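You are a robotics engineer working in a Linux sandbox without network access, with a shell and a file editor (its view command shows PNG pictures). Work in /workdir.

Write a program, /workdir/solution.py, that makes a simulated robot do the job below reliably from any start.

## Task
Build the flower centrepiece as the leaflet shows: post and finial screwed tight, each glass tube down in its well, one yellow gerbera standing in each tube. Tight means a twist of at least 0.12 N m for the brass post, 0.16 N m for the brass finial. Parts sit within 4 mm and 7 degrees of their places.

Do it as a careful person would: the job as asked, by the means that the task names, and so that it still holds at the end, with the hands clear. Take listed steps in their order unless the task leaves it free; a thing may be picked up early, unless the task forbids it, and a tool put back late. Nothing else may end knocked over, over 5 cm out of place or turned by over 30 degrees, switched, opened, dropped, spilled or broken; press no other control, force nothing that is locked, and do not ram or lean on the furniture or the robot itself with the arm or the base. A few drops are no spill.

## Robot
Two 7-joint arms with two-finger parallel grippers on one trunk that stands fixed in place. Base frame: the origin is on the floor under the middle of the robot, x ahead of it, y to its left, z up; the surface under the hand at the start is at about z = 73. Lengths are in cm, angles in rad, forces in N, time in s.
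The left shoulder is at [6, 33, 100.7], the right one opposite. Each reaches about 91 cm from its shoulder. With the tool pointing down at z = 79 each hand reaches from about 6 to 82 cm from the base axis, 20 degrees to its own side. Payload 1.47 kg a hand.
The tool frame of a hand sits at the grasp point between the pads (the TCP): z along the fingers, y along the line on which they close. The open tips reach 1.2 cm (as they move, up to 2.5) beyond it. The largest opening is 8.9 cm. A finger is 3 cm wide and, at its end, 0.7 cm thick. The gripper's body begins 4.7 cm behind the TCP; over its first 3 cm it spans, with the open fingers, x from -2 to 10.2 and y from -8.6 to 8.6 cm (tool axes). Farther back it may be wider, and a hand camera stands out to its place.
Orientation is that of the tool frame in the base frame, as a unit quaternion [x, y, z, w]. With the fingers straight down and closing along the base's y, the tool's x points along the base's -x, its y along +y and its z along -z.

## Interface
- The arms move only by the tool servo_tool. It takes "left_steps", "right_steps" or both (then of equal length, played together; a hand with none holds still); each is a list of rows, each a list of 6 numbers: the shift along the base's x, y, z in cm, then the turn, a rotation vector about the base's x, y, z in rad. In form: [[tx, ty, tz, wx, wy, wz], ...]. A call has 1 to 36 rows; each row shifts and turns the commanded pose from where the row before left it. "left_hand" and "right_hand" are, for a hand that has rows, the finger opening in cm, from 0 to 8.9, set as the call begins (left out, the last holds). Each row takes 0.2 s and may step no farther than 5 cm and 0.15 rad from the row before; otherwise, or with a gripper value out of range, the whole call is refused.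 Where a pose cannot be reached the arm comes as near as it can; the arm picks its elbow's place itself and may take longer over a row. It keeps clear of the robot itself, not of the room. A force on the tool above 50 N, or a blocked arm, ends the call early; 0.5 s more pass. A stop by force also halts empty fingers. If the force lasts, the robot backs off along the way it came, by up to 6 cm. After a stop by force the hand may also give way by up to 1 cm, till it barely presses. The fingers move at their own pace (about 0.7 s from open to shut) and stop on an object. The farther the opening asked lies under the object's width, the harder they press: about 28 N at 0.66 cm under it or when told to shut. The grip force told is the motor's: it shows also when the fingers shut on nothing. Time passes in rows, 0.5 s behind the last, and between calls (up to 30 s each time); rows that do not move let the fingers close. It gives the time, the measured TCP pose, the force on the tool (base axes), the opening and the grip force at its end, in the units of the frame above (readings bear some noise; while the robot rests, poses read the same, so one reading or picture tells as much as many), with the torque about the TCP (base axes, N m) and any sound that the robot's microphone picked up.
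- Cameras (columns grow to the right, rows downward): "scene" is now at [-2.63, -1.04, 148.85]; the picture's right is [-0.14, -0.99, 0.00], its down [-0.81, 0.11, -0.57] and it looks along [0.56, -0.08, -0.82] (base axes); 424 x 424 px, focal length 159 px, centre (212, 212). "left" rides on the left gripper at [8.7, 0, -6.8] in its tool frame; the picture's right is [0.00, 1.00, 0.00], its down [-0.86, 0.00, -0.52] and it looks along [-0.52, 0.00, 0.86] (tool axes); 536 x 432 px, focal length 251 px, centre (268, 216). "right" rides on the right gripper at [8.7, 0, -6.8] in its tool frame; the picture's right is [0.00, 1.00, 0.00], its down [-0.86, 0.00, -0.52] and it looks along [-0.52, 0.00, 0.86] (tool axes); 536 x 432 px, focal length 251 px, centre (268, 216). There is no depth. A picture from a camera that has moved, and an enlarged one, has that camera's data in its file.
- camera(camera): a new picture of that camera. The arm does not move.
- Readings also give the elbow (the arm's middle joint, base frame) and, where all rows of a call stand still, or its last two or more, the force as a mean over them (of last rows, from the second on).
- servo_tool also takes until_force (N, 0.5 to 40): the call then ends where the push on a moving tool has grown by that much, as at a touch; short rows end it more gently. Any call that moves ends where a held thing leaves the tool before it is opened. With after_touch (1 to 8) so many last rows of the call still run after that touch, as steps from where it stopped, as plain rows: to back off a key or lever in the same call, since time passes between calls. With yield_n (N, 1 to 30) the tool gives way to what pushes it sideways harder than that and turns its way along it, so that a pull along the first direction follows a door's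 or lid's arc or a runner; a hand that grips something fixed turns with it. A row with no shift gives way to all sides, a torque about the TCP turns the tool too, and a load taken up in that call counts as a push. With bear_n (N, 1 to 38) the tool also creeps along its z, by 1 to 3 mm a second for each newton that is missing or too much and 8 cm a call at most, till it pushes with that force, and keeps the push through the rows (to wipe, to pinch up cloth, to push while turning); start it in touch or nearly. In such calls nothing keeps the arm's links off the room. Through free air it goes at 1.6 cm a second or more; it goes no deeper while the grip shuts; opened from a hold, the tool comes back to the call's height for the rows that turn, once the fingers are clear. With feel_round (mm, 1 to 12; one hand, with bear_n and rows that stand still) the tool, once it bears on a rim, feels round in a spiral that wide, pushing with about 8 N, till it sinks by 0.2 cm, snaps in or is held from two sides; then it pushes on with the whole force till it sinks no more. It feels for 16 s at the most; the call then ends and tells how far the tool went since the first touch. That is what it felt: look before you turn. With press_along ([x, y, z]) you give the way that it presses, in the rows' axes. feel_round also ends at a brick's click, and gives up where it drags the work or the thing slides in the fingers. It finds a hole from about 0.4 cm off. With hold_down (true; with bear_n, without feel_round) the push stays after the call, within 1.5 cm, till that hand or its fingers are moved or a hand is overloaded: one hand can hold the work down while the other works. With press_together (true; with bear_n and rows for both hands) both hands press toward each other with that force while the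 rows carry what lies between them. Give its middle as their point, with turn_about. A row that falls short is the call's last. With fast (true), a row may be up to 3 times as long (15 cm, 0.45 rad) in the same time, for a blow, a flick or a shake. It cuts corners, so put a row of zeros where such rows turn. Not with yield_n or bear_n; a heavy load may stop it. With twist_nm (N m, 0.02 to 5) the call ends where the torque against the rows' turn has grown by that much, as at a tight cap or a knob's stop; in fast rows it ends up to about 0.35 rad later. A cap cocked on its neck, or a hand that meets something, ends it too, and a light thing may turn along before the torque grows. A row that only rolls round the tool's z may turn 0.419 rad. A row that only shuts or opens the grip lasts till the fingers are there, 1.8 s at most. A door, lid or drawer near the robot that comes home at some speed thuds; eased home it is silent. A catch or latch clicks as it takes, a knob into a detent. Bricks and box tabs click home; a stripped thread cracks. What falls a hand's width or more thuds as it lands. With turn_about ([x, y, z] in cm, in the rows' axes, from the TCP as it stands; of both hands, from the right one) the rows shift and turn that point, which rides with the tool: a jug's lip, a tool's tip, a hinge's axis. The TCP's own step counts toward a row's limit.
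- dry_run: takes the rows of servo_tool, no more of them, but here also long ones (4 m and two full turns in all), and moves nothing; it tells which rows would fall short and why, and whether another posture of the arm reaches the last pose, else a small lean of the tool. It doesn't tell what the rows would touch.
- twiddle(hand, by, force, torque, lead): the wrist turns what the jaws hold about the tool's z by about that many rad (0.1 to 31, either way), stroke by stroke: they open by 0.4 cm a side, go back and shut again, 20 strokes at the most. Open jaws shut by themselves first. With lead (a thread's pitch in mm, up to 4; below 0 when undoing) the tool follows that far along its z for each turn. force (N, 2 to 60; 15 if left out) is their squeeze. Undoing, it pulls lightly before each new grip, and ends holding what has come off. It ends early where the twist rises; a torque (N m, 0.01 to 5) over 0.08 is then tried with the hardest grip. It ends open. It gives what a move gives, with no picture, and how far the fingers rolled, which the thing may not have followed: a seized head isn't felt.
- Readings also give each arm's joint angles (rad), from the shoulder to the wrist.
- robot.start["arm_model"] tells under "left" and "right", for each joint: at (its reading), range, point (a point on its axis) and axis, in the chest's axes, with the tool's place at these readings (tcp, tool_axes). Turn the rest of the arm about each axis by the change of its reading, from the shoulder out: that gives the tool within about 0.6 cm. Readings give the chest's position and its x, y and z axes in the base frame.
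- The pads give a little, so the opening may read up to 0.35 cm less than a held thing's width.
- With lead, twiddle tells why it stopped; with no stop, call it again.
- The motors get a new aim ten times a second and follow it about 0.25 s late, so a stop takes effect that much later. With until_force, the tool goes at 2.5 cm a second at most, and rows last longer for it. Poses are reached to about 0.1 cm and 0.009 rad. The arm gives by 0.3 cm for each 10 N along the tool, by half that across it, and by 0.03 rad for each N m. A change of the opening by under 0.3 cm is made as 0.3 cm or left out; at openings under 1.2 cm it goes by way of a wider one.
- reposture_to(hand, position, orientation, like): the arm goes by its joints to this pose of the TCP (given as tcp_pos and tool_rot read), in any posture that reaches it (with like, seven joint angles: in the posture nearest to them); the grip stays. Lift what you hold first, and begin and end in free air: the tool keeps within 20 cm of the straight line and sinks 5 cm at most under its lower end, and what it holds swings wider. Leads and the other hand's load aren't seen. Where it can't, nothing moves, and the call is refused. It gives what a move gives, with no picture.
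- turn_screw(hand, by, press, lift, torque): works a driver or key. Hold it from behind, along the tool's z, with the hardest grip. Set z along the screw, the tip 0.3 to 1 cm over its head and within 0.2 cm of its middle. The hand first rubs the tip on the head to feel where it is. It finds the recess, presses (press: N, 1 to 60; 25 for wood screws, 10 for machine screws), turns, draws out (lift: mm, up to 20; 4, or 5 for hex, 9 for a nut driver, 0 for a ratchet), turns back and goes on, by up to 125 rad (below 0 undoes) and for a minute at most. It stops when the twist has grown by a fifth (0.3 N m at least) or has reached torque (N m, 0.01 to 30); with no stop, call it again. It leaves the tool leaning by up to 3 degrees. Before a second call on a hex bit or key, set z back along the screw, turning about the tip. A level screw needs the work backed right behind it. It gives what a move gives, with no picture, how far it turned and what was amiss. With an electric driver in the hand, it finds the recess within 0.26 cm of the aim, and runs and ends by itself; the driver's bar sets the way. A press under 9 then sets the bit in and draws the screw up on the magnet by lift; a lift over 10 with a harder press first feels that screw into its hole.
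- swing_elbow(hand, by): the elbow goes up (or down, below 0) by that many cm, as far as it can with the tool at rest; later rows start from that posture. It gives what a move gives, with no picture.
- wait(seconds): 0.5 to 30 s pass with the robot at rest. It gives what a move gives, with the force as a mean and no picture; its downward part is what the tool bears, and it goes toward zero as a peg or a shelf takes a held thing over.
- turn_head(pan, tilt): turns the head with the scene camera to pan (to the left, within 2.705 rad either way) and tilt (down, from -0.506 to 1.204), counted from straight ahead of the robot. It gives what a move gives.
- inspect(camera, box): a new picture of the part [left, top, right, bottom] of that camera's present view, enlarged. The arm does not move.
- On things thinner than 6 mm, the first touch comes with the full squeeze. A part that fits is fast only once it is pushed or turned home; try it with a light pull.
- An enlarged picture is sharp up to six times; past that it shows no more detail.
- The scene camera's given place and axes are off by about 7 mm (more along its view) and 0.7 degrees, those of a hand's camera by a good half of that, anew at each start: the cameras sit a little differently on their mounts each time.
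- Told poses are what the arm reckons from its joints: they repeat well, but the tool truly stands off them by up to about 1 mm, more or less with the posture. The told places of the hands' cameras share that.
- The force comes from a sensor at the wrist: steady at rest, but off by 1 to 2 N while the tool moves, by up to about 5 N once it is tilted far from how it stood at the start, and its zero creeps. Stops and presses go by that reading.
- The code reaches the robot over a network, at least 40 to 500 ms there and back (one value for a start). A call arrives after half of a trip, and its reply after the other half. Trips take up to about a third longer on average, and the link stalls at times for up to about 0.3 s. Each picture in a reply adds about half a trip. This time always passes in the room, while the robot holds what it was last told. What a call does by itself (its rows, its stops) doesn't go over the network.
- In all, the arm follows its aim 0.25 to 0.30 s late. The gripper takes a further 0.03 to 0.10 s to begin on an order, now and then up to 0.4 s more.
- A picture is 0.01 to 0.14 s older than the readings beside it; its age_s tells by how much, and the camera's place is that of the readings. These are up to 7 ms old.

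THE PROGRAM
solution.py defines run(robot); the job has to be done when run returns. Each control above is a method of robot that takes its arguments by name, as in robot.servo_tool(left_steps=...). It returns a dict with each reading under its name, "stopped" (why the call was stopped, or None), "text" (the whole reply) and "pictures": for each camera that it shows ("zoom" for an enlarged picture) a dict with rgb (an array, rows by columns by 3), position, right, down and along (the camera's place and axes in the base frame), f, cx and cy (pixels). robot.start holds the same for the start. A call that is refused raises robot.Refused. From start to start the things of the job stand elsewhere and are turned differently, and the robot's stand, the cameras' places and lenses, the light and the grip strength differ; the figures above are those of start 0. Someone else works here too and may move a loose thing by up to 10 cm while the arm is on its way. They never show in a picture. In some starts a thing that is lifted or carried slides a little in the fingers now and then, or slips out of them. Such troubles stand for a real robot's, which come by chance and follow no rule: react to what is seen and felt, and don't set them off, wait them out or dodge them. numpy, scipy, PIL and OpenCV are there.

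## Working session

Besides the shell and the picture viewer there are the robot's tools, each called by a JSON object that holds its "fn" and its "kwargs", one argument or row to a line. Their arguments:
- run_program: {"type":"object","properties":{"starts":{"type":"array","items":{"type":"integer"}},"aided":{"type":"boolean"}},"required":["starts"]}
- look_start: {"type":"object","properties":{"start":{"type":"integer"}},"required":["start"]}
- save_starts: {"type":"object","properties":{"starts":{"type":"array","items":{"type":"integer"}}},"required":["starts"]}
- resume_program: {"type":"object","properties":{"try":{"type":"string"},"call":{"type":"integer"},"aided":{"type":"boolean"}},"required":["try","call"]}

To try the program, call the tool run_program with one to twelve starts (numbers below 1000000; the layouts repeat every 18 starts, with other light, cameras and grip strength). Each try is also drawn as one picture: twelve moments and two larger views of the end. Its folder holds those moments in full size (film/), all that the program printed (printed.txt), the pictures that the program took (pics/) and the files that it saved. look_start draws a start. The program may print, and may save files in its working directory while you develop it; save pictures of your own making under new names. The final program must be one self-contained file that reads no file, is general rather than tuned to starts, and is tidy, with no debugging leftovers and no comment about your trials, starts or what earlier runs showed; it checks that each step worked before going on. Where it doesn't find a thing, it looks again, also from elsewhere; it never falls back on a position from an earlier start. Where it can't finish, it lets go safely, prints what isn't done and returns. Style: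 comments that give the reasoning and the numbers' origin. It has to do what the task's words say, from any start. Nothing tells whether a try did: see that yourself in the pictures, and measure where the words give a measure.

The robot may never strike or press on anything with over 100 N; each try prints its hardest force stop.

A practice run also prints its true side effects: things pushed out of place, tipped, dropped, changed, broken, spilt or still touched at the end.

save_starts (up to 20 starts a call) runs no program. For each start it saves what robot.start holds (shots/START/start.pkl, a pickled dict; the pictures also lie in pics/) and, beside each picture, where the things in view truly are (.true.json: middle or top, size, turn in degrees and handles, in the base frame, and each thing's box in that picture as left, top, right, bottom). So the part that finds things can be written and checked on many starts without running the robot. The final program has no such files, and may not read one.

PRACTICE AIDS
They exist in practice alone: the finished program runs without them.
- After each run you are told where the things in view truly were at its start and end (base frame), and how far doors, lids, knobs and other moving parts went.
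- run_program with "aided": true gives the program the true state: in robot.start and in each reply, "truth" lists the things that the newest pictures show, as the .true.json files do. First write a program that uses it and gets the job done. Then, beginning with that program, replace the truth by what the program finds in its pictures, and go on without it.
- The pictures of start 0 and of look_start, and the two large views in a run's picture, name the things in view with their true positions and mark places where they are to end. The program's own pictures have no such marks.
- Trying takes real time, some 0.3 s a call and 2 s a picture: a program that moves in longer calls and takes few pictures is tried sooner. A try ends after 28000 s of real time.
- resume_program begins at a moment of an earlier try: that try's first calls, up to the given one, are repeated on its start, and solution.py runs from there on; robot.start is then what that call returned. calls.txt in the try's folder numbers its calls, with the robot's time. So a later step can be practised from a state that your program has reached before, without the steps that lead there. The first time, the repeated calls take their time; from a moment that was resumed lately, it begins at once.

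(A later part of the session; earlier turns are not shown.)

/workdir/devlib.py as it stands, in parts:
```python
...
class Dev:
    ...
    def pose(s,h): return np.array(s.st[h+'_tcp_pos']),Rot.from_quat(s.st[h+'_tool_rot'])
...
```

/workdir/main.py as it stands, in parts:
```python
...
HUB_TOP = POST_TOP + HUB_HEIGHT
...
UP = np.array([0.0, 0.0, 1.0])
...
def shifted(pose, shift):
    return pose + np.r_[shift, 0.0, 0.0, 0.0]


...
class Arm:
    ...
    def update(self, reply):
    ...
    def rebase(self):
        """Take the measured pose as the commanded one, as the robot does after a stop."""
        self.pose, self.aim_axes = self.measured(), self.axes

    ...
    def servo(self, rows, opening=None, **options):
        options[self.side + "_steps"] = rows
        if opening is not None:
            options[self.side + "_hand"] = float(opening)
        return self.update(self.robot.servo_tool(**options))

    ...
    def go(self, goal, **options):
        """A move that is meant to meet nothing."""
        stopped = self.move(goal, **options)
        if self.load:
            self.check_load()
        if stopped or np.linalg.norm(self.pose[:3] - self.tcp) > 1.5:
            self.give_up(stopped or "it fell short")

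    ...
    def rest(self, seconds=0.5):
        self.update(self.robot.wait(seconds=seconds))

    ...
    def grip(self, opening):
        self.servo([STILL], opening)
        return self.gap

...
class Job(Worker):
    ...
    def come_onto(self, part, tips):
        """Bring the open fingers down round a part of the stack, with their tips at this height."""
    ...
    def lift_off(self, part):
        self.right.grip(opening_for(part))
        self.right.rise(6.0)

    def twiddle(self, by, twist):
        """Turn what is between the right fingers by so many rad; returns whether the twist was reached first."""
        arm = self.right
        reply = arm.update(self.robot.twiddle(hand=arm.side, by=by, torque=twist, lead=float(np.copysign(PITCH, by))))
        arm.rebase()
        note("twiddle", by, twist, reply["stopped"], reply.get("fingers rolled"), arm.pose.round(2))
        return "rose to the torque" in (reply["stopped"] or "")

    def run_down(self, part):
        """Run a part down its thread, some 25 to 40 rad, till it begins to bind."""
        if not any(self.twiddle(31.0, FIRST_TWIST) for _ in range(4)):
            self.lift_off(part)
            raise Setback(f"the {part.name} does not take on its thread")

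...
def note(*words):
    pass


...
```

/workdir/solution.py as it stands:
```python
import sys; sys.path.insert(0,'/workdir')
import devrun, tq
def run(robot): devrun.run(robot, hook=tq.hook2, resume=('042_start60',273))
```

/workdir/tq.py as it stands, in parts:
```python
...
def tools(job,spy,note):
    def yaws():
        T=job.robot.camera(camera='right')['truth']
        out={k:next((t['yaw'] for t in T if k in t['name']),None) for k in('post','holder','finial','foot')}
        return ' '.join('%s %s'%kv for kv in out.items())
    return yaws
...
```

```bash
cd /workdir && grep -E " Y|v[0-9]+ twiddle" $(ls -d runs/*_start60 | tail -1)/log.txt | cut -c1-200
```

```text
#281 t563 v1 Y post -139.0 holder 137.0 finial -121.0 foot -8.0 
#282 t627 v1 twiddle 31.0 0.06 None 17.977 [  50.32   -9.05   85.37 -130.31   -0.23    0.87] 
#283 t688 v1 twiddle 31.0 0.06 None 15.708 [  50.29   -9.11   85.19 -130.35   -0.06    0.41] 
#284 t722 v1 twiddle 31.0 0.06 the twist at the wrist rose to the torque asked for 3.63 [50.31 -9.09 85.17 57.39  0.03 -0.67] 
#285 t722 v1 Y post -139.0 holder 137.0 finial -127.0 foot -8.0 
#297 t740 v2 Y force 19.7 2.96 post -139.0 holder 137.0 finial -127.0 foot -8.0 
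#300 t744 v2 Y 0.08 [ 0.1  0.  -0.2] -3.0 post -139.0 holder 137.0 finial -130.0 foot -8.0 
#303 t746 v2 Y 0.09 [ 0.2  0.1 -0.2] -6.0 post -139.0 holder 137.0 finial -133.0 foot -8.0 
#306 t750 v2 Y 0.09 [ 0.4 -0.1 -0.2] -9.1 post -139.0 holder 137.0 finial -136.0 foot -8.0 
#309 t752 v2 Y 0.12 [ 0.1 -0.1 -0.4] -12.1 post -139.0 holder 136.0 finial -139.0 foot -8.0 
#312 t756 v2 Y 0.13 [ 0.1  0.2 -0.4] -14.9 post -139.0 holder 136.0 finial -142.0 foot -8.0 
#315 t758 v2 Y 0.12 [ 0.2  0.  -0.3] -17.9 post -139.0 holder 136.0 finial -142.0 foot -8.0 
#318 t762 v2 Y 0.13 [ 0.1  0.1 -0.2] -20.7 post -139.0 holder 136.0 finial -142.0 foot -8.0 
#321 t764 v2 Y 0.11 [-0.1  0.1 -0.3] -24.0 post -139.0 holder 136.0 finial -143.0 foot -8.0 
#324 t768 v2 Y 0.11 [ 0.3  0.1 -0.2] -26.9 post -139.0 holder 136.0 finial -143.0 foot -8.0 
#327 t771 v2 Y 0.10 [ 0.3  0.1 -0.2] -29.9 post -139.0 holder 136.0 finial -143.0 foot -8.0 
#330 t774 v2 Y 0.08 [-0.1  0.  -0.3] -33.0 post -139.0 holder 136.0 finial -143.0 foot -8.0 
#333 t777 v2 Y 0.10 [-0.1  0.3 -0.4] -36.0 post -139.0 holder 136.0 finial -143.0 foot -8.0 
#336 t780 v2 Y 0.10 [ 0.1 -0.1 -0.4] -39.2 post -139.0 holder 136.0 finial -143.0 foot -8.0 
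#339 t783 v2 Y 0.17 [-0.4  0.4  0. ] -41.8 post -139.0 holder 136.0 finial -144.0 foot -8.0 
#342 t786 v2 Y 0.18 [ 0.5 -0.3 -0.2] -44.6 post -139.0 holder 136.0 finial -146.0 foot -8.0 
#345 t789 v2 Y 0.18 [-0.3  0.7 -0.2] -47.8 post -139.0 holder 136.0 finial -147.0 foot -8.0 
#348 t792 v2 Y 0.15 [ 0.3 -0.7 -0.2] -50.9 post -139.0 holder 136.0 finial -148.0 foot -8.0 
#351 t795 v2 Y 0.17 [-1.   1.3 -0.3] -53.9 post -139.0 holder 136.0 finial -148.0 foot -8.0 
#354 t798 v2 Y 0.12 [ 0.3 -0.9 -0.1] -57.1 post -139.0 holder 136.0 finial -148.0 foot -8.0 
#357 t801 v2 Y 0.14 [-0.8  1.4 -0.2] -59.9 post -139.0 holder 136.0 finial -149.0 foot -8.0 
#360 t804 v2 Y 0.09 [-0.5 -2.3  0.1] -63.0 post -139.0 holder 136.0 finial -149.0 foot -8.0 
#363 t808 v2 Y 0.11 [-0.6 -2.5  0.3] -65.7 post -139.0 holder 136.0 finial -149.0 foot -8.0 
#366 t811 v2 Y 0.03 [-1.7  2.  -0.1] -68.9 post -139.0 holder 136.0 finial -149.0 foot -8.0 
#369 t814 v2 Y 0.10 [-2.2 -0.1  0.4] -72.0 post -139.0 holder 136.0 finial -149.0 foot -8.0 
#372 t818 v2 Y 0.13 [-0.5 -2.1  0.2] -74.9 post -139.0 holder 136.0 finial -149.0 foot -8.0 
#375 t821 v2 Y 0.19 [-0.9 -2.   0.1] -77.8 post -139.0 holder 136.0 finial -150.0 foot -8.0 
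#377 t823 v2 Y post -139.0 holder 136.0 finial -150.0 foot -8.0 
#389 t842 v3 Y post -139.0 holder 136.0 finial -150.0 foot -8.0 
#390 t854 v3 twiddle 31.0 0.06 the twist at the wrist rose to the torque asked for 0.0 [50.28 -9.04 85.44 -0.57 -0.11 -0.  ] 
#391 t854 v3 Y post -135.0 holder 141.0 finial -145.0 foot -8.0 
#403 t872 v4 Y post -135.0 holder 141.0 finial -145.0 foot -8.0 
#404 t880 v4 twiddle -1.5 0.3 None -1.501 [50.36 -9.06 85.06 86.03 -0.01  0.32] 
#405 t880 v4 Y post -49.0 holder -134.0 finial -59.0 foot -8.0 
#414 t895 v5 Y post -49.0 holder -134.0 finial -59.0 foot -8.0 
#415 t910 v5 twiddle 31.0 0.06 the twist at the wrist rose to the torque asked for 1.082 [ 50.34  -9.02  85.43 -75.71   0.    -0.  ] 
#416 t910 v5 Y post -119.0 holder 156.0 finial -129.0 foot -8.0 
```

```bash
cd /workdir && cat >> tq.py <<'EOF'
def hook3(job,spy,note):
    yaws=tools(job,spy,note); arm=job.right
    def stroke(deg,rows,**o):
        arm.grip(5.0); arm.go(np.r_[arm.pose[:3],30.,0,0]); arm.rest(); zero=arm.torque[2]; arm.grip(0.0)
        rep=arm.servo([[0,0,0,0,0,-np.radians(deg)]]*rows,**o); arm.rebase()
        note('Y',deg,rows,o,'%.2f'%(arm.torque[2]-zero),arm.force,round(arm.pose[3]),(rep['stopped'] or '')[:60],yaws())
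    def build():
        job.come_onto(Finial,HUB_TOP+1.1)
        job.run_down(Finial); note('Y',yaws())
        job.lift_off(Finial); job.come_onto(Finial,HUB_TOP+0.7)
        stroke(1.0,36,twist_nm=0.25);stroke(2.0,30,twist_nm=0.25); stroke(2.0,30); stroke(4,15); stroke(4,15,twist_nm=0.25); stroke(8,8); stroke(8,8,twist_nm=0.25); stroke(8,8); stroke(14,5);stroke(14,5,twist_nm=0.25);stroke(14,5); stroke(23,3); stroke(23,3)
        job.lift_off(Finial)
    job.build=build
EOF
sed -i 's/hook2/hook3/' solution.py
```

```text
(no output)
```

{"fn": "resume_program", "kwargs": {
  "try": "042_start60",
  "call": 273,
  "aided": true
}}

```text
start 60: the program ran to its end; ended at 883 s after 104 calls; force stops 0; side effects: none; picture: runs/045_start60/film.png
truly, at the start (base frame, cm): marble foot middle [50.4, -9.0, 74.5], turned -8.0 degrees; five-ring tube holder middle [64.6, -36.6, 73.8], turned 166.0 degrees; glass flower tube middle [51.0, -34.3, 78.0], turned -80.0 degrees; glass flower tube middle [33.8, -39.0, 78.0], turned -178.0 degrees; glass flower tube middle [34.1, -0.8, 78.0], turned 141.0 degrees; glass flower tube middle [31.7, -28.7, 78.0], turned -107.0 degrees; glass flower tube middle [37.0, -16.3, 78.0], turned 122.0 degrees; yellow silk gerbera middle [35.3, 16.0, 75.9], turned -68.0 degrees; yellow silk gerbera middle [40.1, 22.6, 75.9], turned 112.0 degrees; yellow silk gerbera middle [46.2, 17.3, 75.9], turned -68.0 degrees; yellow silk gerbera middle [51.0, 23.9, 75.9], turned 112.0 degrees; yellow silk gerbera middle [57.2, 18.6, 75.9], turned -68.0 degrees; brass post middle [40.9, -44.6, 74.1], turned 119.0 degrees; brass finial middle [39.2, -35.9, 74.4], turned -91.0 degrees; wooden tube stand middle [49.0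, -22.8, 73.8], turned -90.0 degrees; centrepiece leaflet middle [80.5, 0.7, 86.3], turned -104.0 degrees
truly, at the end (base frame, cm): marble foot middle [50.3, -9.0, 74.5], turned -8.0 degrees; five-ring tube holder middle [49.9, -8.6, 81.1], turned 136.0 degrees; glass flower tube middle [51.0, -34.3, 78.0], turned -80.0 degrees; glass flower tube middle [33.8, -39.0, 78.0], turned -178.0 degrees; glass flower tube middle [34.1, -0.8, 78.0], turned 141.0 degrees; glass flower tube middle [31.7, -28.7, 78.0], turned -107.0 degrees; glass flower tube middle [37.0, -16.3, 78.0], turned 122.0 degrees; yellow silk gerbera middle [35.3, 16.0, 75.9], turned -68.0 degrees; yellow silk gerbera middle [40.1, 22.6, 75.9], turned 112.0 degrees; yellow silk gerbera middle [46.2, 17.3, 75.9], turned -68.0 degrees; yellow silk gerbera middle [51.0, 23.9, 75.9], turned 112.0 degrees; yellow silk gerbera middle [57.2, 18.6, 75.9], turned -68.0 degrees; brass post middle [50.3, -9.0, 78.9], turned -139.0 degrees; brass finial middle [50.3, -9.0, 83.3], turned -152.0 degrees; wooden tube stand middle [49.0, -22.8, 73.8], turned -90.0 degrees; centrepiece leaflet middle [80.5, 0.7, 86.3], turned -104.0 degrees
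calls 375 pictures 2 time 881 cpu 2
```

```bash
cd /workdir && grep -E " Y|v[0-9]+ twiddle|sound|crack" $(ls -d runs/*_start60 | tail -1)/log.txt | cut -c1-200
```

```text
#281 t628 v1 twiddle 31.0 0.06 None 17.977 [  50.32   -9.03   85.39 -130.31   -0.74    0.85] 
#282 t691 v1 twiddle 31.0 0.06 None 15.708 [  50.29   -9.1    85.12 -130.56   -0.07    0.66] 
#283 t726 v1 twiddle 31.0 0.06 the twist at the wrist rose to the torque asked for 3.613 [50.33 -9.04 85.11 58.66  0.31 -1.09] 
#284 t726 v1 Y post -139.0 holder 137.0 finial -123.0 foot -8.0 
#301 t764 v2 Y 1.0 36 {'twist_nm': 0.25} 0.16 [ 1.1 -1.2 -0.2] -6  post -139.0 holder 136.0 finial -140.0 foot -8.0 
#307 t772 v2 Y 2.0 30 {'twist_nm': 0.25} -0.12 [ 0.6 -1.2 -0.1] 24 stopped in row 4 (right hand): the torque grew by the amount post -139.0 holder 136.0 finial -140.0 foot -8.0 
#313 t785 v2 Y 2.0 30 {} 0.17 [ 0.1  0.3 -0.2] -30  post -139.0 holder 136.0 finial -148.0 foot -8.0 
#319 t796 v2 Y 4 15 {} 0.19 [-0.6 -1.4  0.3] -30  post -139.0 holder 136.0 finial -149.0 foot -8.0 
#325 t806 v2 Y 4 15 {'twist_nm': 0.25} -0.16 [ 0.4  0.5 -0.2] 15 stopped in row 5 (right hand): the torque grew by the amount post -139.0 holder 136.0 finial -149.0 foot -8.0 
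#331 t815 v2 Y 8 8 {} 0.18 [-0.6 -2.4 -0.1] -33  post -139.0 holder 136.0 finial -149.0 foot -8.0 
#337 t825 v2 Y 8 8 {'twist_nm': 0.25} -0.10 [ 0.3  0.1 -0.3] 14 stopped in row 3 (right hand): the torque grew by the amount post -139.0 holder 136.0 finial -149.0 foot -8.0 
#343 t833 v2 Y 8 8 {} 0.16 [ 0.1 -0.6 -0.3] -34  post -139.0 holder 136.0 finial -149.0 foot -8.0 
#349 t843 v2 Y 14 5 {} 0.01 [-0.8 -1.9  0.4] -40  post -139.0 holder 136.0 finial -150.0 foot -8.0 
#355 t852 v2 Y 14 5 {'twist_nm': 0.25} -0.12 [ 0.3  0.7 -0.3] 10 stopped in row 3 (right hand): the torque grew by the amount post -139.0 holder 136.0 finial -150.0 foot -8.0 
#361 t860 v2 Y 14 5 {} 0.10 [-1.1 -2.1  0.1] -40  post -139.0 holder 136.0 finial -150.0 foot -8.0 
#367 t869 v2 Y 23 3 {} 0.11 [ 0.2  0.  -0.2] -39  post -139.0 holder 136.0 finial -151.0 foot -8.0 
#373 t878 v2 Y 23 3 {} 0.14 [-0.7 -2.6  0.3] -39  post -139.0 holder 136.0 finial -152.0 foot -8.0 
```

```bash
cd /workdir && cat >> tq.py <<'EOF'
def hook4(job,spy,note):
    yaws=tools(job,spy,note); arm=job.right
    def stroke(pose,rows=16,deg=4):
        arm.grip(5.0); arm.go(shifted(pose,UP*0.5)); arm.go(pose,step=0.3,until_force=6.0); arm.rest(); zero=arm.torque[2]; arm.grip(0.0)
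        F=spy.last['right_finger_force']; g=arm.gap
        rep=arm.servo([[0,0,0,0,0,-np.radians(deg)]]*rows); arm.rebase()
        note('Y',pose,F,g,'%.2f'%(arm.torque[2]-zero),arm.force,round(arm.pose[3]),(rep['stopped'] or '')[:60],yaws())
    def build():
        job.come_onto(Finial,HUB_TOP+1.1)
        job.run_down(Finial); note('Y',yaws())
        job.lift_off(Finial); job.come_onto(Finial,HUB_TOP+0.7); p=arm.pose.copy(); p[3]=30
        stroke(shifted(p,0.7*UP)); stroke(shifted(p,0.35*UP)); stroke(p); stroke(shifted(p,-0.5*UP)); stroke(shifted(p,-0.5*UP))
        arm.grip(5.0); arm.go(p)
        for tq in (0.25,0.4,1.0):
            rep=arm.update(job.robot.twiddle(hand='right',by=2.0,force=60,torque=tq)); arm.rebase()
            note('Y tw',tq,rep['stopped'],rep.get('fingers rolled'),yaws())
        job.lift_off(Finial)
    job.build=build
EOF
sed -i 's/hook3/hook4/' solution.py
```

```text
(no output)
```

{"fn": "resume_program", "kwargs": {
  "try": "042_start60",
  "call": 273,
  "aided": true
}}

```text
start 60: the program ran to its end; ended at 864 s after 69 calls; force stops 0; side effects: none; picture: runs/046_start60/film.png
truly, at the start (base frame, cm): marble foot middle [50.4, -9.0, 74.5], turned -8.0 degrees; five-ring tube holder middle [64.6, -36.6, 73.8], turned 166.0 degrees; glass flower tube middle [51.0, -34.3, 78.0], turned -80.0 degrees; glass flower tube middle [33.8, -39.0, 78.0], turned -178.0 degrees; glass flower tube middle [34.1, -0.8, 78.0], turned 141.0 degrees; glass flower tube middle [31.7, -28.7, 78.0], turned -107.0 degrees; glass flower tube middle [37.0, -16.3, 78.0], turned 122.0 degrees; yellow silk gerbera middle [35.3, 16.0, 75.9], turned -68.0 degrees; yellow silk gerbera middle [40.1, 22.6, 75.9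], turned 112.0 degrees; yellow silk gerbera middle [46.2, 17.3, 75.9], turned -68.0 degrees; yellow silk gerbera middle [51.0, 23.9, 75.9], turned 112.0 degrees; yellow silk gerbera middle [57.2, 18.6, 75.9], turned -68.0 degrees; brass post middle [40.9, -44.6, 74.1], turned 119.0 degrees; brass finial middle [39.2, -35.9, 74.4], turned -91.0 degrees; wooden tube stand middle [49.0, -22.8, 73.8], turned -90.0 degrees; centrepiece leaflet middle [80.5, 0.7, 86.3], turned -104.0 degrees
truly, at the end (base frame, cm): marble foot middle [50.3, -9.0, 74.5], turned -8.0 degrees; five-ring tube holder middle [49.9, -8.6, 81.1], turned 136.0 degrees; glass flower tube middle [51.0, -34.3, 78.0], turned -80.0 degrees; glass flower tube middle [33.8, -39.0, 78.0], turned -178.0 degrees; glass flower tube middle [34.1, -0.8, 78.0], turned 141.0 degrees; glass flower tube middle [31.7, -28.7, 78.0], turned -107.0 degrees; glass flower tube middle [37.0, -16.3, 78.0], turned 122.0 degrees; yellow silk gerbera middle [35.3, 16.0, 75.9], turned -68.0 degrees; yellow silk gerbera middle [40.1, 22.6, 75.9], turned 112.0 degrees; yellow silk gerbera middle [46.2, 17.3, 75.9], turned -68.0 degrees; yellow silk gerbera middle [51.0, 23.9, 75.9], turned 112.0 degrees; yellow silk gerbera middle [57.2, 18.6, 75.9], turned -68.0 degrees; brass post middle [50.3, -9.0, 78.9], turned -139.0 degrees; brass finial middle [50.3, -9.0, 83.3], turned -151.0 degrees; wooden tube stand middle [49.0, -22.8, 73.8], turned -90.0 degrees; centrepiece leaflet middle [80.5, 0.7, 86.3], turned -104.0 degrees
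calls 340 pictures 2 time 862 cpu 2
```

```bash
cd /workdir && grep -E " Y|v[0-9]+ twiddle|sound|crack" $(ls -d runs/*_start60 | tail -1)/log.txt | cut -c1-200
```

```text
#281 t628 v1 twiddle 31.0 0.06 None 17.977 [  50.32   -9.07   85.24 -130.46   -0.26   -0.01] 
#282 t689 v1 twiddle 31.0 0.06 None 15.708 [  50.34   -9.03   85.04 -130.97   -0.13    0.82] 
#283 t724 v1 twiddle 31.0 0.06 the twist at the wrist rose to the torque asked for 4.049 [50.33 -9.06 84.99 56.31  0.4  -0.47] 
#284 t724 v1 Y post -139.0 holder 137.0 finial -124.0 foot -8.0 
#302 t754 v2 Y [50.29 -9.07 85.77 30.    0.    0.  ] 20.0 3.0 0.16 [ 0.2  0.3 -0.3] -34  post -139.0 holder 137.0 finial -147.0 foot -8.0 
#309 t768 v2 Y [50.29 -9.07 85.42 30.    0.    0.  ] 20.1 3.0 0.14 [ 1.2  2.  -0.5] -34  post -139.0 holder 136.0 finial -148.0 foot -8.0 
#316 t780 v2 Y [50.29 -9.07 85.07 30.    0.    0.  ] 20.7 2.96 0.15 [-0.8  2.3 -0.1] -34  post -139.0 holder 136.0 finial -149.0 foot -8.0 
#323 t794 v2 Y [50.29 -9.07 84.57 30.    0.    0.  ] 19.5 2.96 0.14 [ 1.2  2.5 -0.2] -34  post -139.0 holder 136.0 finial -149.0 foot -8.0 
#330 t806 v2 Y [50.29 -9.07 84.57 30.    0.    0.  ] 19.4 2.96 0.18 [ 0.7  1.5 -0.1] -34  post -139.0 holder 136.0 finial -150.0 foot -8.0 
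#334 t825 v2 Y tw 0.25 the twist at the wrist rose to the torque asked for 0.017 post -139.0 holder 136.0 finial -150.0 foot -8.0 
#336 t835 v2 Y tw 0.4 None 2.007 post -139.0 holder 136.0 finial -151.0 foot -8.0 
#338 t859 v2 Y tw 1.0 None 2.007 post -139.0 holder 136.0 finial -151.0 foot -8.0 
```

```bash
cd /workdir && cat >> tq.py <<'EOF'
def hook5(job,spy,note):
    yaws=tools(job,spy,note); arm=job.right
    def tw(by,force,tq):
        rep=arm.update(job.robot.twiddle(hand='right',by=by,force=force,torque=tq,lead=float(np.sign(by)))); arm.rebase()
        note('Y tw',by,force,tq,rep['stopped'],rep.get('fingers rolled'),arm.pose,yaws()); return rep['stopped']
    def build():
        job.come_onto(Finial,HUB_TOP+1.1); note('Y',yaws())
        for k in range(4):
            if tw(31,7,0.04): break
        for force,tq in ((7,0.04),(5,0.03),(5,0.04),(9,0.04),(9,0.06),(7,0.03),(7,0.05)):
            job.lift_off(Finial); job.come_onto(Finial,HUB_TOP+0.9)
            tw(-1.5,10,0.3); tw(5,force,tq); tw(3,force,tq)
        job.lift_off(Finial)
    job.build=build
EOF
sed -i 's/hook4/hook5/' solution.py
```

```text
(no output)
```

{"fn": "resume_program", "kwargs": {
  "try": "042_start60",
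  "call": 273,
  "aided": true
}}

```text
start 60: the program ran to its end; ended at 1090 s after 122 calls; force stops 0; side effects: none; picture: runs/047_start60/film.png
truly, at the start (base frame, cm): marble foot middle [50.4, -9.0, 74.5], turned -8.0 degrees; five-ring tube holder middle [64.6, -36.6, 73.8], turned 166.0 degrees; glass flower tube middle [51.0, -34.3, 78.0], turned -80.0 degrees; glass flower tube middle [33.8, -39.0, 78.0], turned -178.0 degrees; glass flower tube middle [34.1, -0.8, 78.0], turned 141.0 degrees; glass flower tube middle [31.7, -28.7, 78.0], turned -107.0 degrees; glass flower tube middle [37.0, -16.3, 78.0], turned 122.0 degrees; yellow silk gerbera middle [35.3, 16.0, 75.9], turned -68.0 degrees; yellow silk gerbera middle [40.1, 22.6, 75.9], turned 112.0 degrees; yellow silk gerbera middle [46.2, 17.3, 75.9], turned -68.0 degrees; yellow silk gerbera middle [51.0, 23.9, 75.9], turned 112.0 degrees; yellow silk gerbera middle [57.2, 18.6, 75.9], turned -68.0 degrees; brass post middle [40.9, -44.6, 74.1], turned 119.0 degrees; brass finial middle [39.2, -35.9, 74.4], turned -91.0 degrees; wooden tube stand middle [49.0, -22.8, 73.8], turned -90.0 degrees; centrepiece leaflet middle [80.5, 0.7, 86.3], turned -104.0 degrees
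truly, at the end (base frame, cm): marble foot middle [50.3, -9.0, 74.5], turned -8.0 degrees; five-ring tube holder middle [49.9, -8.6, 81.1], turned 137.0 degrees; glass flower tube middle [51.0, -34.3, 78.0], turned -80.0 degrees; glass flower tube middle [33.8, -39.0, 78.0], turned -178.0 degrees; glass flower tube middle [34.1, -0.8, 78.0], turned 141.0 degrees; glass flower tube middle [31.7, -28.7, 78.0], turned -107.0 degrees; glass flower tube middle [37.0, -16.3, 78.0], turned 122.0 degrees; yellow silk gerbera middle [35.3, 16.0, 75.9], turned -68.0 degrees; yellow silk gerbera middle [40.1, 22.6, 75.9], turned 112.0 degrees; yellow silk gerbera middle [46.2, 17.3, 75.9], turned -68.0 degrees; yellow silk gerbera middle [51.0, 23.9, 75.9], turned 112.0 degrees; yellow silk gerbera middle [57.2, 18.6, 75.9], turned -68.0 degrees; brass post middle [50.3, -9.0, 78.9], turned -139.0 degrees; brass finial middle [50.3, -9.0, 83.3], turned -122.0 degrees; wooden tube stand middle [49.0, -22.8, 73.8], turned -90.0 degrees; centrepiece leaflet middle [80.5, 0.7, 86.3], turned -104.0 degrees
calls 393 pictures 8 time 1089 cpu 6
```

```bash
cd /workdir && grep -E " Y|v[0-9]+ twiddle|sound|crack" $(ls -d runs/*_start60 | tail -1)/log.txt | sed 's/the twist at the wrist //; s/  */ /g' | cut -c1-200
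```

```text
#281 t563 v1 Y post -139.0 holder 137.0 finial -121.0 foot -8.0 
#283 t624 v1 Y tw 31 7 0.04 None 12.723 [50.34 -9.07 85.38 -7.8 -0.16 0.68] post -139.0 holder 137.0 finial -130.0 foot -8.0 
#285 t692 v1 Y tw 31 7 0.04 None 17.802 [ 50.33 -9.08 85.12 -128.05 -0.56 -0.11] post -139.0 holder 137.0 finial -72.0 foot -8.0 
#287 t739 v1 Y tw 31 7 0.04 rose to the torque asked for 6.336 [50.35 -9.05 84.99 11.37 0.3 0.66] post -139.0 holder 137.0 finial -114.0 foot -8.0 
#297 t758 v2 Y tw -1.5 10 0.3 None -1.501 [50.34 -9.1 85.32 85.54 0.08 0.08] post -139.0 holder 137.0 finial -28.0 foot -8.0 
#299 t774 v2 Y tw 5 7 0.04 rose to the torque asked for 1.1 [50.39 -9.08 85.31 -0.23 0.11 0.11] post -139.0 holder 137.0 finial -115.0 foot -8.0 
#301 t786 v2 Y tw 3 7 0.04 rose to the torque asked for 0.0 [50.4 -9.07 85.32 -0.92 0.11 0.12] post -139.0 holder 137.0 finial -117.0 foot -8.0 
#311 t806 v3 Y tw -1.5 10 0.3 None -1.501 [50.34 -9.07 85.35 86.11 0.08 0.08] post -139.0 holder 137.0 finial -30.0 foot -8.0 
#313 t822 v3 Y tw 5 5 0.03 rose to the torque asked for 0.75 [ 50.34 -9.08 85.35 103.32 -0.16 0.02] post -139.0 holder 137.0 finial -73.0 foot -8.0 
#315 t837 v3 Y tw 3 5 0.03 rose to the torque asked for 0.559 [50.33 -9. 85.35 96.49 -0.09 -0.08] post -139.0 holder 137.0 finial -111.0 foot -8.0 
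#328 t864 v4 Y tw -1.5 10 0.3 None -1.501 [50.33 -9.05 85.26 85.7 0. -0. ] post -139.0 holder 137.0 finial -25.0 foot -8.0 
#330 t881 v4 Y tw 5 5 0.04 rose to the torque asked for 1.466 [50.34 -9.05 85.24 -2.41 0. -0. ] post -139.0 holder 137.0 finial -114.0 foot -8.0 
#332 t893 v4 Y tw 3 5 0.04 rose to the torque asked for 0.0 [50.33 -9.05 85.26 -2.86 0. -0. ] post -139.0 holder 137.0 finial -115.0 foot -8.0 
#345 t917 v5 Y tw -1.5 10 0.3 None -1.501 [50.32 -9.04 85.34 85.7 -0.16 -0.01] post -139.0 holder 137.0 finial -29.0 foot -8.0 
#347 t933 v5 Y tw 5 9 0.04 rose to the torque asked for 1.1 [50.32 -9.04 85.32 0.34 -0.11 0. ] post -139.0 holder 137.0 finial -115.0 foot -8.0 
#349 t945 v5 Y tw 3 9 0.04 rose to the torque asked for 0.0 [50.32 -9.04 85.33 -0.57 -0.11 -0. ] post -139.0 holder 137.0 finial -117.0 foot -8.0 
#359 t965 v6 Y tw -1.5 10 0.3 None -1.501 [50.34 -9.07 85.29 86.19 0.01 -0.16] post -139.0 holder 137.0 finial -31.0 foot -8.0 
#361 t980 v6 Y tw 5 9 0.06 rose to the torque asked for 1.449 [50.34 -9.07 85.28 -5.16 0.01 -0.11] post -139.0 holder 137.0 finial -123.0 foot -8.0 
#363 t992 v6 Y tw 3 9 0.06 rose to the torque asked for 0.017 [50.34 -9.07 85.29 -5.96 0.01 -0.11] post -139.0 holder 137.0 finial -125.0 foot -8.0 
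#373 t1012 v7 Y tw -1.5 10 0.3 None -1.501 [50.33 -9.06 85.34 86.03 0.01 -0.16] post -139.0 holder 137.0 finial -39.0 foot -8.0 
#375 t1028 v7 Y tw 5 7 0.03 rose to the torque asked for 1.1 [50.33 -9.05 85.33 9.52 -0.01 -0.11] post -139.0 holder 137.0 finial -116.0 foot -8.0 
#377 t1039 v7 Y tw 3 7 0.03 rose to the torque asked for 0.0 [50.32 -9.05 85.34 9.64 -0.01 -0.11] post -139.0 holder 137.0 finial -117.0 foot -8.0 
#387 t1059 v8 Y tw -1.5 10 0.3 None -1.501 [50.34 -9.05 85.32 85.79 0. -0. ] post -139.0 holder 137.0 finial -31.0 foot -8.0 
#389 t1074 v8 Y tw 5 7 0.05 rose to the torque asked for 1.466 [50.33 -9.04 85.3 -2.98 0. -0.11] post -139.0 holder 137.0 finial -121.0 foot -8.0 
#391 t1085 v8 Y tw 3 7 0.05 rose to the torque asked for 0.0 [50.33 -9.04 85.31 -3.21 0. -0.11] post -139.0 holder 137.0 finial -122.0 foot -8.0 
```

```bash
cd /workdir; ls; wc -l src/*; cat src/p0_head.py src/p1*.py
```

```text
__pycache__
build.py
c0.npy
cal
devlib.py
devrun.py
devsol.py
drops.py
dump.py
e1.py
f1.txt
f2.txt
fake.py
final.py
kin.py
lg.sh
main.py
main_old.py
meas.py
mkscene.py
mont.py
off.py
pics
plantx.py
rect.py
runs
safe1.py
scenes
shots
showshots.py
sm.sh
solution.py
src
start0
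sub.py
sv.py
t1.py
t10.py
t11.py
t12.py
t13.py
t14.py
t15.py
t16.py
t2.py
t20.py
t3.py
t4.py
t5.py
t6.py
t7.py
t8.py
t9.py
tq.py
view
   163 src/p0_head.py
   205 src/p1_arm.py
   175 src/p2_view.py
    97 src/p3_fit.py
   228 src/p4_things.py
   276 src/p5_find.py
   268 src/p6_scene.py
   436 src/p7_worker.py
   341 src/p8_job.py
  2189 total
"""Build the flower centrepiece: post, holder, finial, five tubes, five flowers.

Lengths are in cm and angles in degrees unless a name says otherwise.  A pose
of a hand is [x, y, z, yaw, lean, roll]: yaw is the heading of the side that
carries the camera, lean tips the fingers from straight down toward that side,
and roll tips them to its left.  Without roll the closing line is level.
"""
import collections
import contextlib
import itertools

import cv2
import numpy as np
from scipy import ndimage
from scipy.optimize import least_squares
from scipy.spatial import KDTree
from scipy.spatial.transform import Rotation

# The parts' sizes, measured in enlarged pictures and by touch.
TABLE = 73.0
FOOT_R, FOOT_TOP, FOOT_STUD_TOP = 8.5, TABLE + 1.8, TABLE + 3.1
WELL_CIRCLE, WELL_R, WELL_BOTTOM = 6.0, 1.37, TABLE + 1.0
POST_R, POST_BODY, POST_LENGTH, STUD_R = 1.1, 5.5, 8.1, 0.3
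POST_TOP = FOOT_TOP + POST_BODY
HUB_R, HUB_HEIGHT, RING_OUT, RING_HEIGHT = 1.5, 1.6, 1.8, 0.85
HUB_TOP = POST_TOP + HUB_HEIGHT
FINIAL_OUTLINE = ((1.0, 0.0), (1.0, 1.1), (1.48, 1.4), (1.48, 2.3), (1.0, 2.8))  # radius, height
FINIAL_R, FINIAL_BAND, FINIAL_HEIGHT = 1.5, 1.85, 2.8  # the band is its widest part
TUBE_R, TUBE_BORE_R, TUBE_LENGTH, TUBE_FLOOR = 1.3, 1.0, 10.0, 0.35
TUBE_TOP = WELL_BOTTOM + TUBE_LENGTH
STEM_R, STEM_LENGTH, HEAD_R, HEAD_AT, FLOWER_LENGTH = 0.3, 14.6, 3.0, 15.6, 16.4
FLOWER_LEAN = 4.7  # with its end in the tube's middle and its stem on the rim

# The robot, from its description.
OPEN = 8.9
CAMERA_AT = np.array([8.66, 0.0, -6.775])
CAMERA_AXES = np.array([[0.0, 1.0, 0.0], [-0.856, 0.0, -0.517], [-0.517, 0.0, 0.856]])
CAMERA_TILT = 31.1  # at this lean the hand's camera looks straight down
ROW_TURN = 7.0  # a row may turn by 0.15 rad = 8.6 degrees
MAX_ROWS = 36
STILL = [0.0] * 6  # a row that does not move
LINK_R = 5.5  # half the thickness of the forearm and wrist

UP = np.array([0.0, 0.0, 1.0])


class Setback(Exception):
    """A step did not work out; looking again and trying anew may mend it."""


class NoWay(Setback):
    """A hand cannot get to where it should."""


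def heading(angle):
    angle = np.radians(angle)
    return np.stack([np.cos(angle), np.sin(angle), np.zeros_like(angle)], -1)


def bearing(vector):
    return float(np.degrees(np.arctan2(vector[1], vector[0])))


def wrap(angle, period=360.0):
    return (angle + period / 2) % period - period / 2


def unit(vector):
    return vector / np.linalg.norm(vector, axis=-1, keepdims=True)


def at_height(point, z):
    return np.array([point[0], point[1], z])


def apart(a, b):
    """Distance in the plan view."""
    return float(np.hypot(a[0] - b[0], a[1] - b[1]))


def pose_at(point, yaw, lean=0.0, roll=0.0):
    return np.array([*point, yaw, lean, roll], float)


def shifted(pose, shift):
    return pose + np.r_[shift, 0.0, 0.0, 0.0]


def turned_by(pose, yaw):
    return pose + [0.0, 0.0, 0.0, yaw, 0.0, 0.0]


def tool_axes(yaw, lean, roll=0.0):
    """The tool's x, y and z axes as columns."""
    angles = np.radians([yaw, lean, roll])
    (cy, cl, cr), (sy, sl, sr) = np.cos(angles), np.sin(angles)
    return (np.array([[cy, -sy * cr, sy * sr], [sy, cy * cr, -cy * sr], [0.0, sr, cr]])
            @ np.array([[cl, 0.0, sl], [0.0, -1.0, 0.0], [sl, 0.0, -cl]]))


def pose_of(point, axes):
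    x, y, z = axes.T
    return pose_at(point, wrap(bearing(y) + 90), *np.degrees([np.arctan2(x[2], -z[2]), -np.arcsin(y[2])]))


def tilting(axis):
    """The matrix of the least turn that takes the vertical into this axis."""
    return Rotation.from_rotvec(np.cross(UP, axis) / np.sinc(np.arccos(min(axis[2], 1.0)) / np.pi)).as_matrix()


def tipped(pose, pivot, axis):
    """The pose turned about a point by as much as the axis is from upright."""
    turn = tilting(axis)
    return pose_of(pivot + turn @ (pose[:3] - pivot), turn @ tool_axes(*pose[3:]))


def fingers(pose):
    """The direction in which the fingers point."""
    return tool_axes(*pose[3:])[:, 2]


def alike(pose, other, within=2.0):
    return np.linalg.norm(pose[:3] - other[:3]) < within and np.abs(wrap(pose[3:] - other[3:])).max() < 4 * within


def between(start, end, step, turn=ROW_TURN):
    """Poses from just after start to end, at most step and turn apart."""
    change = end - start
    count = max(np.linalg.norm(change[:3]) / step, np.linalg.norm(change[3:]) / turn, 1.0)
    return list(np.linspace(start, end, int(np.ceil(count)) + 1)[1:])


def tip_length(gap):
    """How far the finger tips reach past the TCP; they swing back as they open."""
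    return float(np.interp(gap, [0.0, 3.0, 4.5, 7.0, OPEN], [2.5, 2.47, 2.35, 1.85, 1.2]))


def hand_boxes(gap):
    """The hand as boxes [x0, x1, y0, y1, z0, z1] in the tool frame.

    The sizes come from pictures that one hand took of the other.  The first
    two boxes are the pads.
    """
    tip, half = tip_length(gap), gap / 2
    wide = float(np.interp(gap, [0.0, 4.5, OPEN], [5.4, 7.2, 8.6]))
    boxes = []
    for x, y0, y1, z0, z1 in ((1.6, half, half + 0.7, tip - 3.8, tip),
                              (1.2, half, half + 1.3, tip - 4.3, tip - 0.8),
                              (1.7, half, half + 2.4, tip - 6.0, tip - 3.8),
                              (1.9, half, (half + 2.4 + wide) / 2, -8.0, tip - 4.8),
                              (2.0, half, wide, -9.0, tip - 5.9)):
        boxes += [[-x, x, y0, y1, z0, z1], [-x, x, -y1, -y0, z0, z1]]
    boxes += [[-2.4, 2.4, -5.3, 5.3, -9.0, -4.7],  # body
              [-3.8, 3.8, -5.3, 5.3, -20.0, -9.0],  # body and flange
              [-5.8, -3.0, -1.8, 1.8, -12.3, -8.0],  # plug
              [7.6, 10.7, -1.4, 1.4, -10.0, -6.5],  # camera
              [3.0, 9.0, -1.0, 1.0, -13.3, -8.5]]  # its stalk
    return np.array(boxes)


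def hand_corners(pose, gap):
    corners = hand_boxes(gap)[:, list(itertools.product((0, 1), (2, 3), (4, 5)))].reshape(-1, 3)
    return pose[:3] + corners @ tool_axes(*pose[3:]).T

class Chain:
    """An arm's kinematics, to foresee what the servo makes of a path."""

    def __init__(self, start, side):
        model = start["arm_model"][side]
        chest, origin = np.array(start["chest axes"]).T, np.array(start["chest position"])
        self.zero, self.limits = np.array(model["at"]), np.array(model["range"])
        self.limits[3, 0] = 0.63  # the elbow is straight at 0.4 rad; this gives up the last centimetre of reach
        self.points = np.array(model["point"]) @ chest.T + origin
        self.axes = unit(np.array(model["axis"]) @ chest.T)
        self.tcp = chest @ model["tcp"] + origin
        self.tool = chest @ np.array(model["tool_axes"]).T
        self.cross = np.cross(np.eye(3)[None], self.axes[:, None])

    def forward(self, joints):
        """TCP, tool axes, and a point on and the direction of each joint's axis."""
        turn = (joints - self.zero)[:, None, None]
        steps = np.eye(3) + np.sin(turn) * self.cross + (1 - np.cos(turn)) * (self.cross @ self.cross)
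        rot, shift, points, axes = np.eye(3), np.zeros(3), [], []
        for step, point, axis in zip(steps, self.points, self.axes):
            points.append(rot @ point + shift)
            axes.append(rot @ axis)
            rot = rot @ step
            shift = points[-1] - rot @ point
        return rot @ self.tcp + shift, rot @ self.tool, np.array(points), np.array(axes)

    def links(self, joints):
        """Points along the middle of the elbow, the forearm and the wrist."""
        _, tool, points, axes = self.forward(joints)
        wrist, flange = points[4], points[6]
        forearm = axes[4] * np.sign(axes[4] @ (wrist - points[3]))
        return np.r_[points[2:4], wrist - np.arange(0.0, 36.0, 5.0)[:, None] * forearm,
                     flange - np.array([[4.0], [9.0]]) * tool[:, 2]]

    def follow(self, joints, poses):
        """The joints at each of these closely spaced poses, or None if one is out of reach.

        The servo takes the least joint motion, which damped least squares
        imitates.  Paths near a joint's limit or a stretched arm are turned
        down, since there the servo swings the elbow or falls short.
        """
        track = []
        for pose in poses:
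            want, before = tool_axes(*pose[3:]), joints
            for _ in range(4):
                tcp, tool, points, axes = self.forward(joints)
                spin = want @ tool.T
                error = np.r_[(pose[:3] - tcp) / 100, (spin - spin.T)[[2, 0, 1], [1, 2, 0]] / 2]
                if np.abs(error).max() < 2e-3:
                    break
                jacobian = np.r_[np.cross(axes, tcp - points).T / 100, axes.T]
                joints = joints + jacobian.T @ np.linalg.solve(jacobian @ jacobian.T + 1e-4 * np.eye(6), error)
            else:
                return None
            room = np.minimum(joints - self.limits[:, 0], self.limits[:, 1] - joints)
            if room.min() < 0.12 or np.abs(joints - before).max() > 0.6:
                return None
            track.append(joints)
        return track


class Arm:
    """One arm with its gripper and camera."""

    def __init__(self, robot, side):
        self.robot, self.side = robot, side
        self.chain = Chain(robot.start, side)
        self.shoulder = self.chain.points[0]
        self.load = None
        self.update(robot.start)
        self.rebase()
        self.goal, self.shunned = self.pose, []
        self.mount = np.zeros(6)  # the camera's true shift and turn on its mount
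        self.white = np.ones(3, np.float32)  # its colour cast
        # The told camera place carries a small offset of its own against the told TCP.
        picture = robot.start["pictures"][side]
        self.offset = picture["position"] - (self.tcp + self.axes @ CAMERA_AT)
        self.picture_size = np.array(picture["rgb"].shape[1::-1])
        self.focal = picture["f"]

    def update(self, reply):
        self.tcp = np.array(reply[self.side + "_tcp_pos"])
        self.axes = Rotation.from_quat(reply[self.side + "_tool_rot"]).as_matrix()
        self.joints = np.array(reply[self.side + "_joint angles"])
        self.force = np.array(reply[self.side + "_force"])
        self.torque = np.array(reply[self.side + "_torque"])
        self.gap = reply[self.side + "_finger_gap"]
        return reply

    def measured(self):
        return pose_of(self.tcp, self.axes)

    def rebase(self):
        """Take the measured pose as the commanded one, as the robot does after a stop."""
        self.pose, self.aim_axes = self.measured(), self.axes

    def unwrapped(self, pose):
        """The same pose, with its yaw written within half a turn of the present one."""
        return np.r_[pose[:3], self.pose[3] + wrap(pose[3] - self.pose[3]), pose[4:]]

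    def nearest(self, goals):
        """The pose of that (cost, pose, label) goal to which the hand has the least to turn."""
        if not goals:
            raise Setback(f"the {self.side} hand has no room at its goal")
        return min((self.unwrapped(pose) for _, pose, _ in goals), key=lambda pose: abs(pose[3] - self.pose[3]))

    def surface(self):
        """Points on the hand, the forearm and the column under the shoulder, for the other arm to keep clear of."""
        ball = np.r_[np.eye(3), -np.eye(3), unit(np.array(list(itertools.product((-1.0, 1.0), repeat=3))))]
        links = self.chain.links(self.joints)[:, None] + (LINK_R + 1.5) * ball
        hand = hand_corners(self.pose, self.gap)[:, None] + 1.5 * ball[:6]
        column = self.shoulder + np.arange(-24.0, 9.0, 4.0)[:, None, None] * UP + 12.0 * heading(np.arange(0, 360, 20))
        return np.concatenate([points.reshape(-1, 3) for points in (links, hand, column)])

    def holds(self):
        return self.gap > max(2 * self.load.thing.radius - 0.5, self.load.thing.radius)

    def check_load(self):
        if not self.holds():
            raise Setback(f"the {self.load.thing.name} slipped out of the fingers")

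    def rows_through(self, poses):
        """The servo's rows that lead from the commanded pose through these."""
        stops = [(self.pose, self.aim_axes)] + [(pose, tool_axes(*pose[3:])) for pose in poses]
        return [[*(end - start)[:3].tolist(), *Rotation.from_matrix(after @ before.T).as_rotvec().tolist()]
                for (start, before), (end, after) in zip(stops, stops[1:])]

    def servo(self, rows, opening=None, **options):
        options[self.side + "_steps"] = rows
        if opening is not None:
            options[self.side + "_hand"] = float(opening)
        return self.update(self.robot.servo_tool(**options))

    def move(self, goal, step=4.0, opening=None, **options):
        """Go straight to a pose.  Returns why the move was stopped, or None."""
        path = between(self.pose, goal, step)
        for first in range(0, len(path), MAX_ROWS):
            poses = path[first:first + MAX_ROWS]
            stopped = self.servo(self.rows_through(poses), opening, **options)["stopped"]
            if stopped:
                self.rebase()
                return stopped
            self.pose, self.aim_axes = poses[-1], tool_axes(*poses[-1][3:])
        return None

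    def go(self, goal, **options):
        """A move that is meant to meet nothing."""
        stopped = self.move(goal, **options)
        if self.load:
            self.check_load()
        if stopped or np.linalg.norm(self.pose[:3] - self.tcp) > 1.5:
            self.give_up(stopped or "it fell short")

    def give_up(self, reason):
        """Note that the hand's goal could not be reached, so that the next attempt prefers another."""
        self.rebase()
        self.shunned.append(self.goal)
        raise Setback(f"the {self.side} hand did not get to its goal ({reason})")

    def reposture(self, pose, joints):
        """Go by the joints to a pose, in the posture nearest to these."""
        orientation = Rotation.from_matrix(tool_axes(*pose[3:])).as_quat()
        self.update(self.robot.reposture_to(hand=self.side, position=pose[:3].tolist(), like=joints,
                                            orientation=orientation.tolist()))
        self.rebase()

    def rise(self, by):
        self.go(shifted(self.pose, by * UP), step=2.0)

    def rest(self, seconds=0.5):
        self.update(self.robot.wait(seconds=seconds))

    def settle(self):
        """Trim away what is left between the aim and the measured pose."""
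        for _ in range(3):
            shift = self.pose[:3] - self.tcp
            turn = Rotation.from_matrix(self.aim_axes @ self.axes.T).as_rotvec()
            if np.linalg.norm(shift) > 1.5 or np.linalg.norm(turn) > 0.1:
                self.give_up("it fell short")
            if np.linalg.norm(shift[:2]) < 0.05 and np.linalg.norm(turn) < 0.006:
                return
            self.servo([[*shift.tolist(), *turn.tolist()], STILL, STILL])

    def grip(self, opening):
        self.servo([STILL], opening)
        return self.gap

    def photo(self, target=None, radius=None):
        """A picture from the hand's camera: all of its view, or enlarged around a point."""
        self.rest()
        if target is None:
            return View(self.robot.camera(camera=self.side)["pictures"][self.side], self)
        x, y, depth = CAMERA_AXES @ (self.axes.T @ (target - self.tcp) - CAMERA_AT) - self.mount[:3]
        size = self.picture_size
        half = size / 2 * np.clip(2 * self.focal * radius / max(depth, 1.0) / size[1], 1 / 6, 1.0)
        middle = np.clip(size / 2 + self.focal * np.array([x, y]) / max(depth, 1.0), half, size - half)
        box = [int(value) for value in np.r_[middle - half, middle + half]]
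        return View(self.robot.inspect(camera=self.side, box=box)["pictures"]["zoom"], self)


def viewpoint(target, distance, yaw, lean=CAMERA_TILT):
    """The pose at which the hand's camera has the target in the middle of its picture."""
    return pose_at(target - tool_axes(yaw, lean) @ (CAMERA_AT + distance * CAMERA_AXES[2]), yaw, lean)
```

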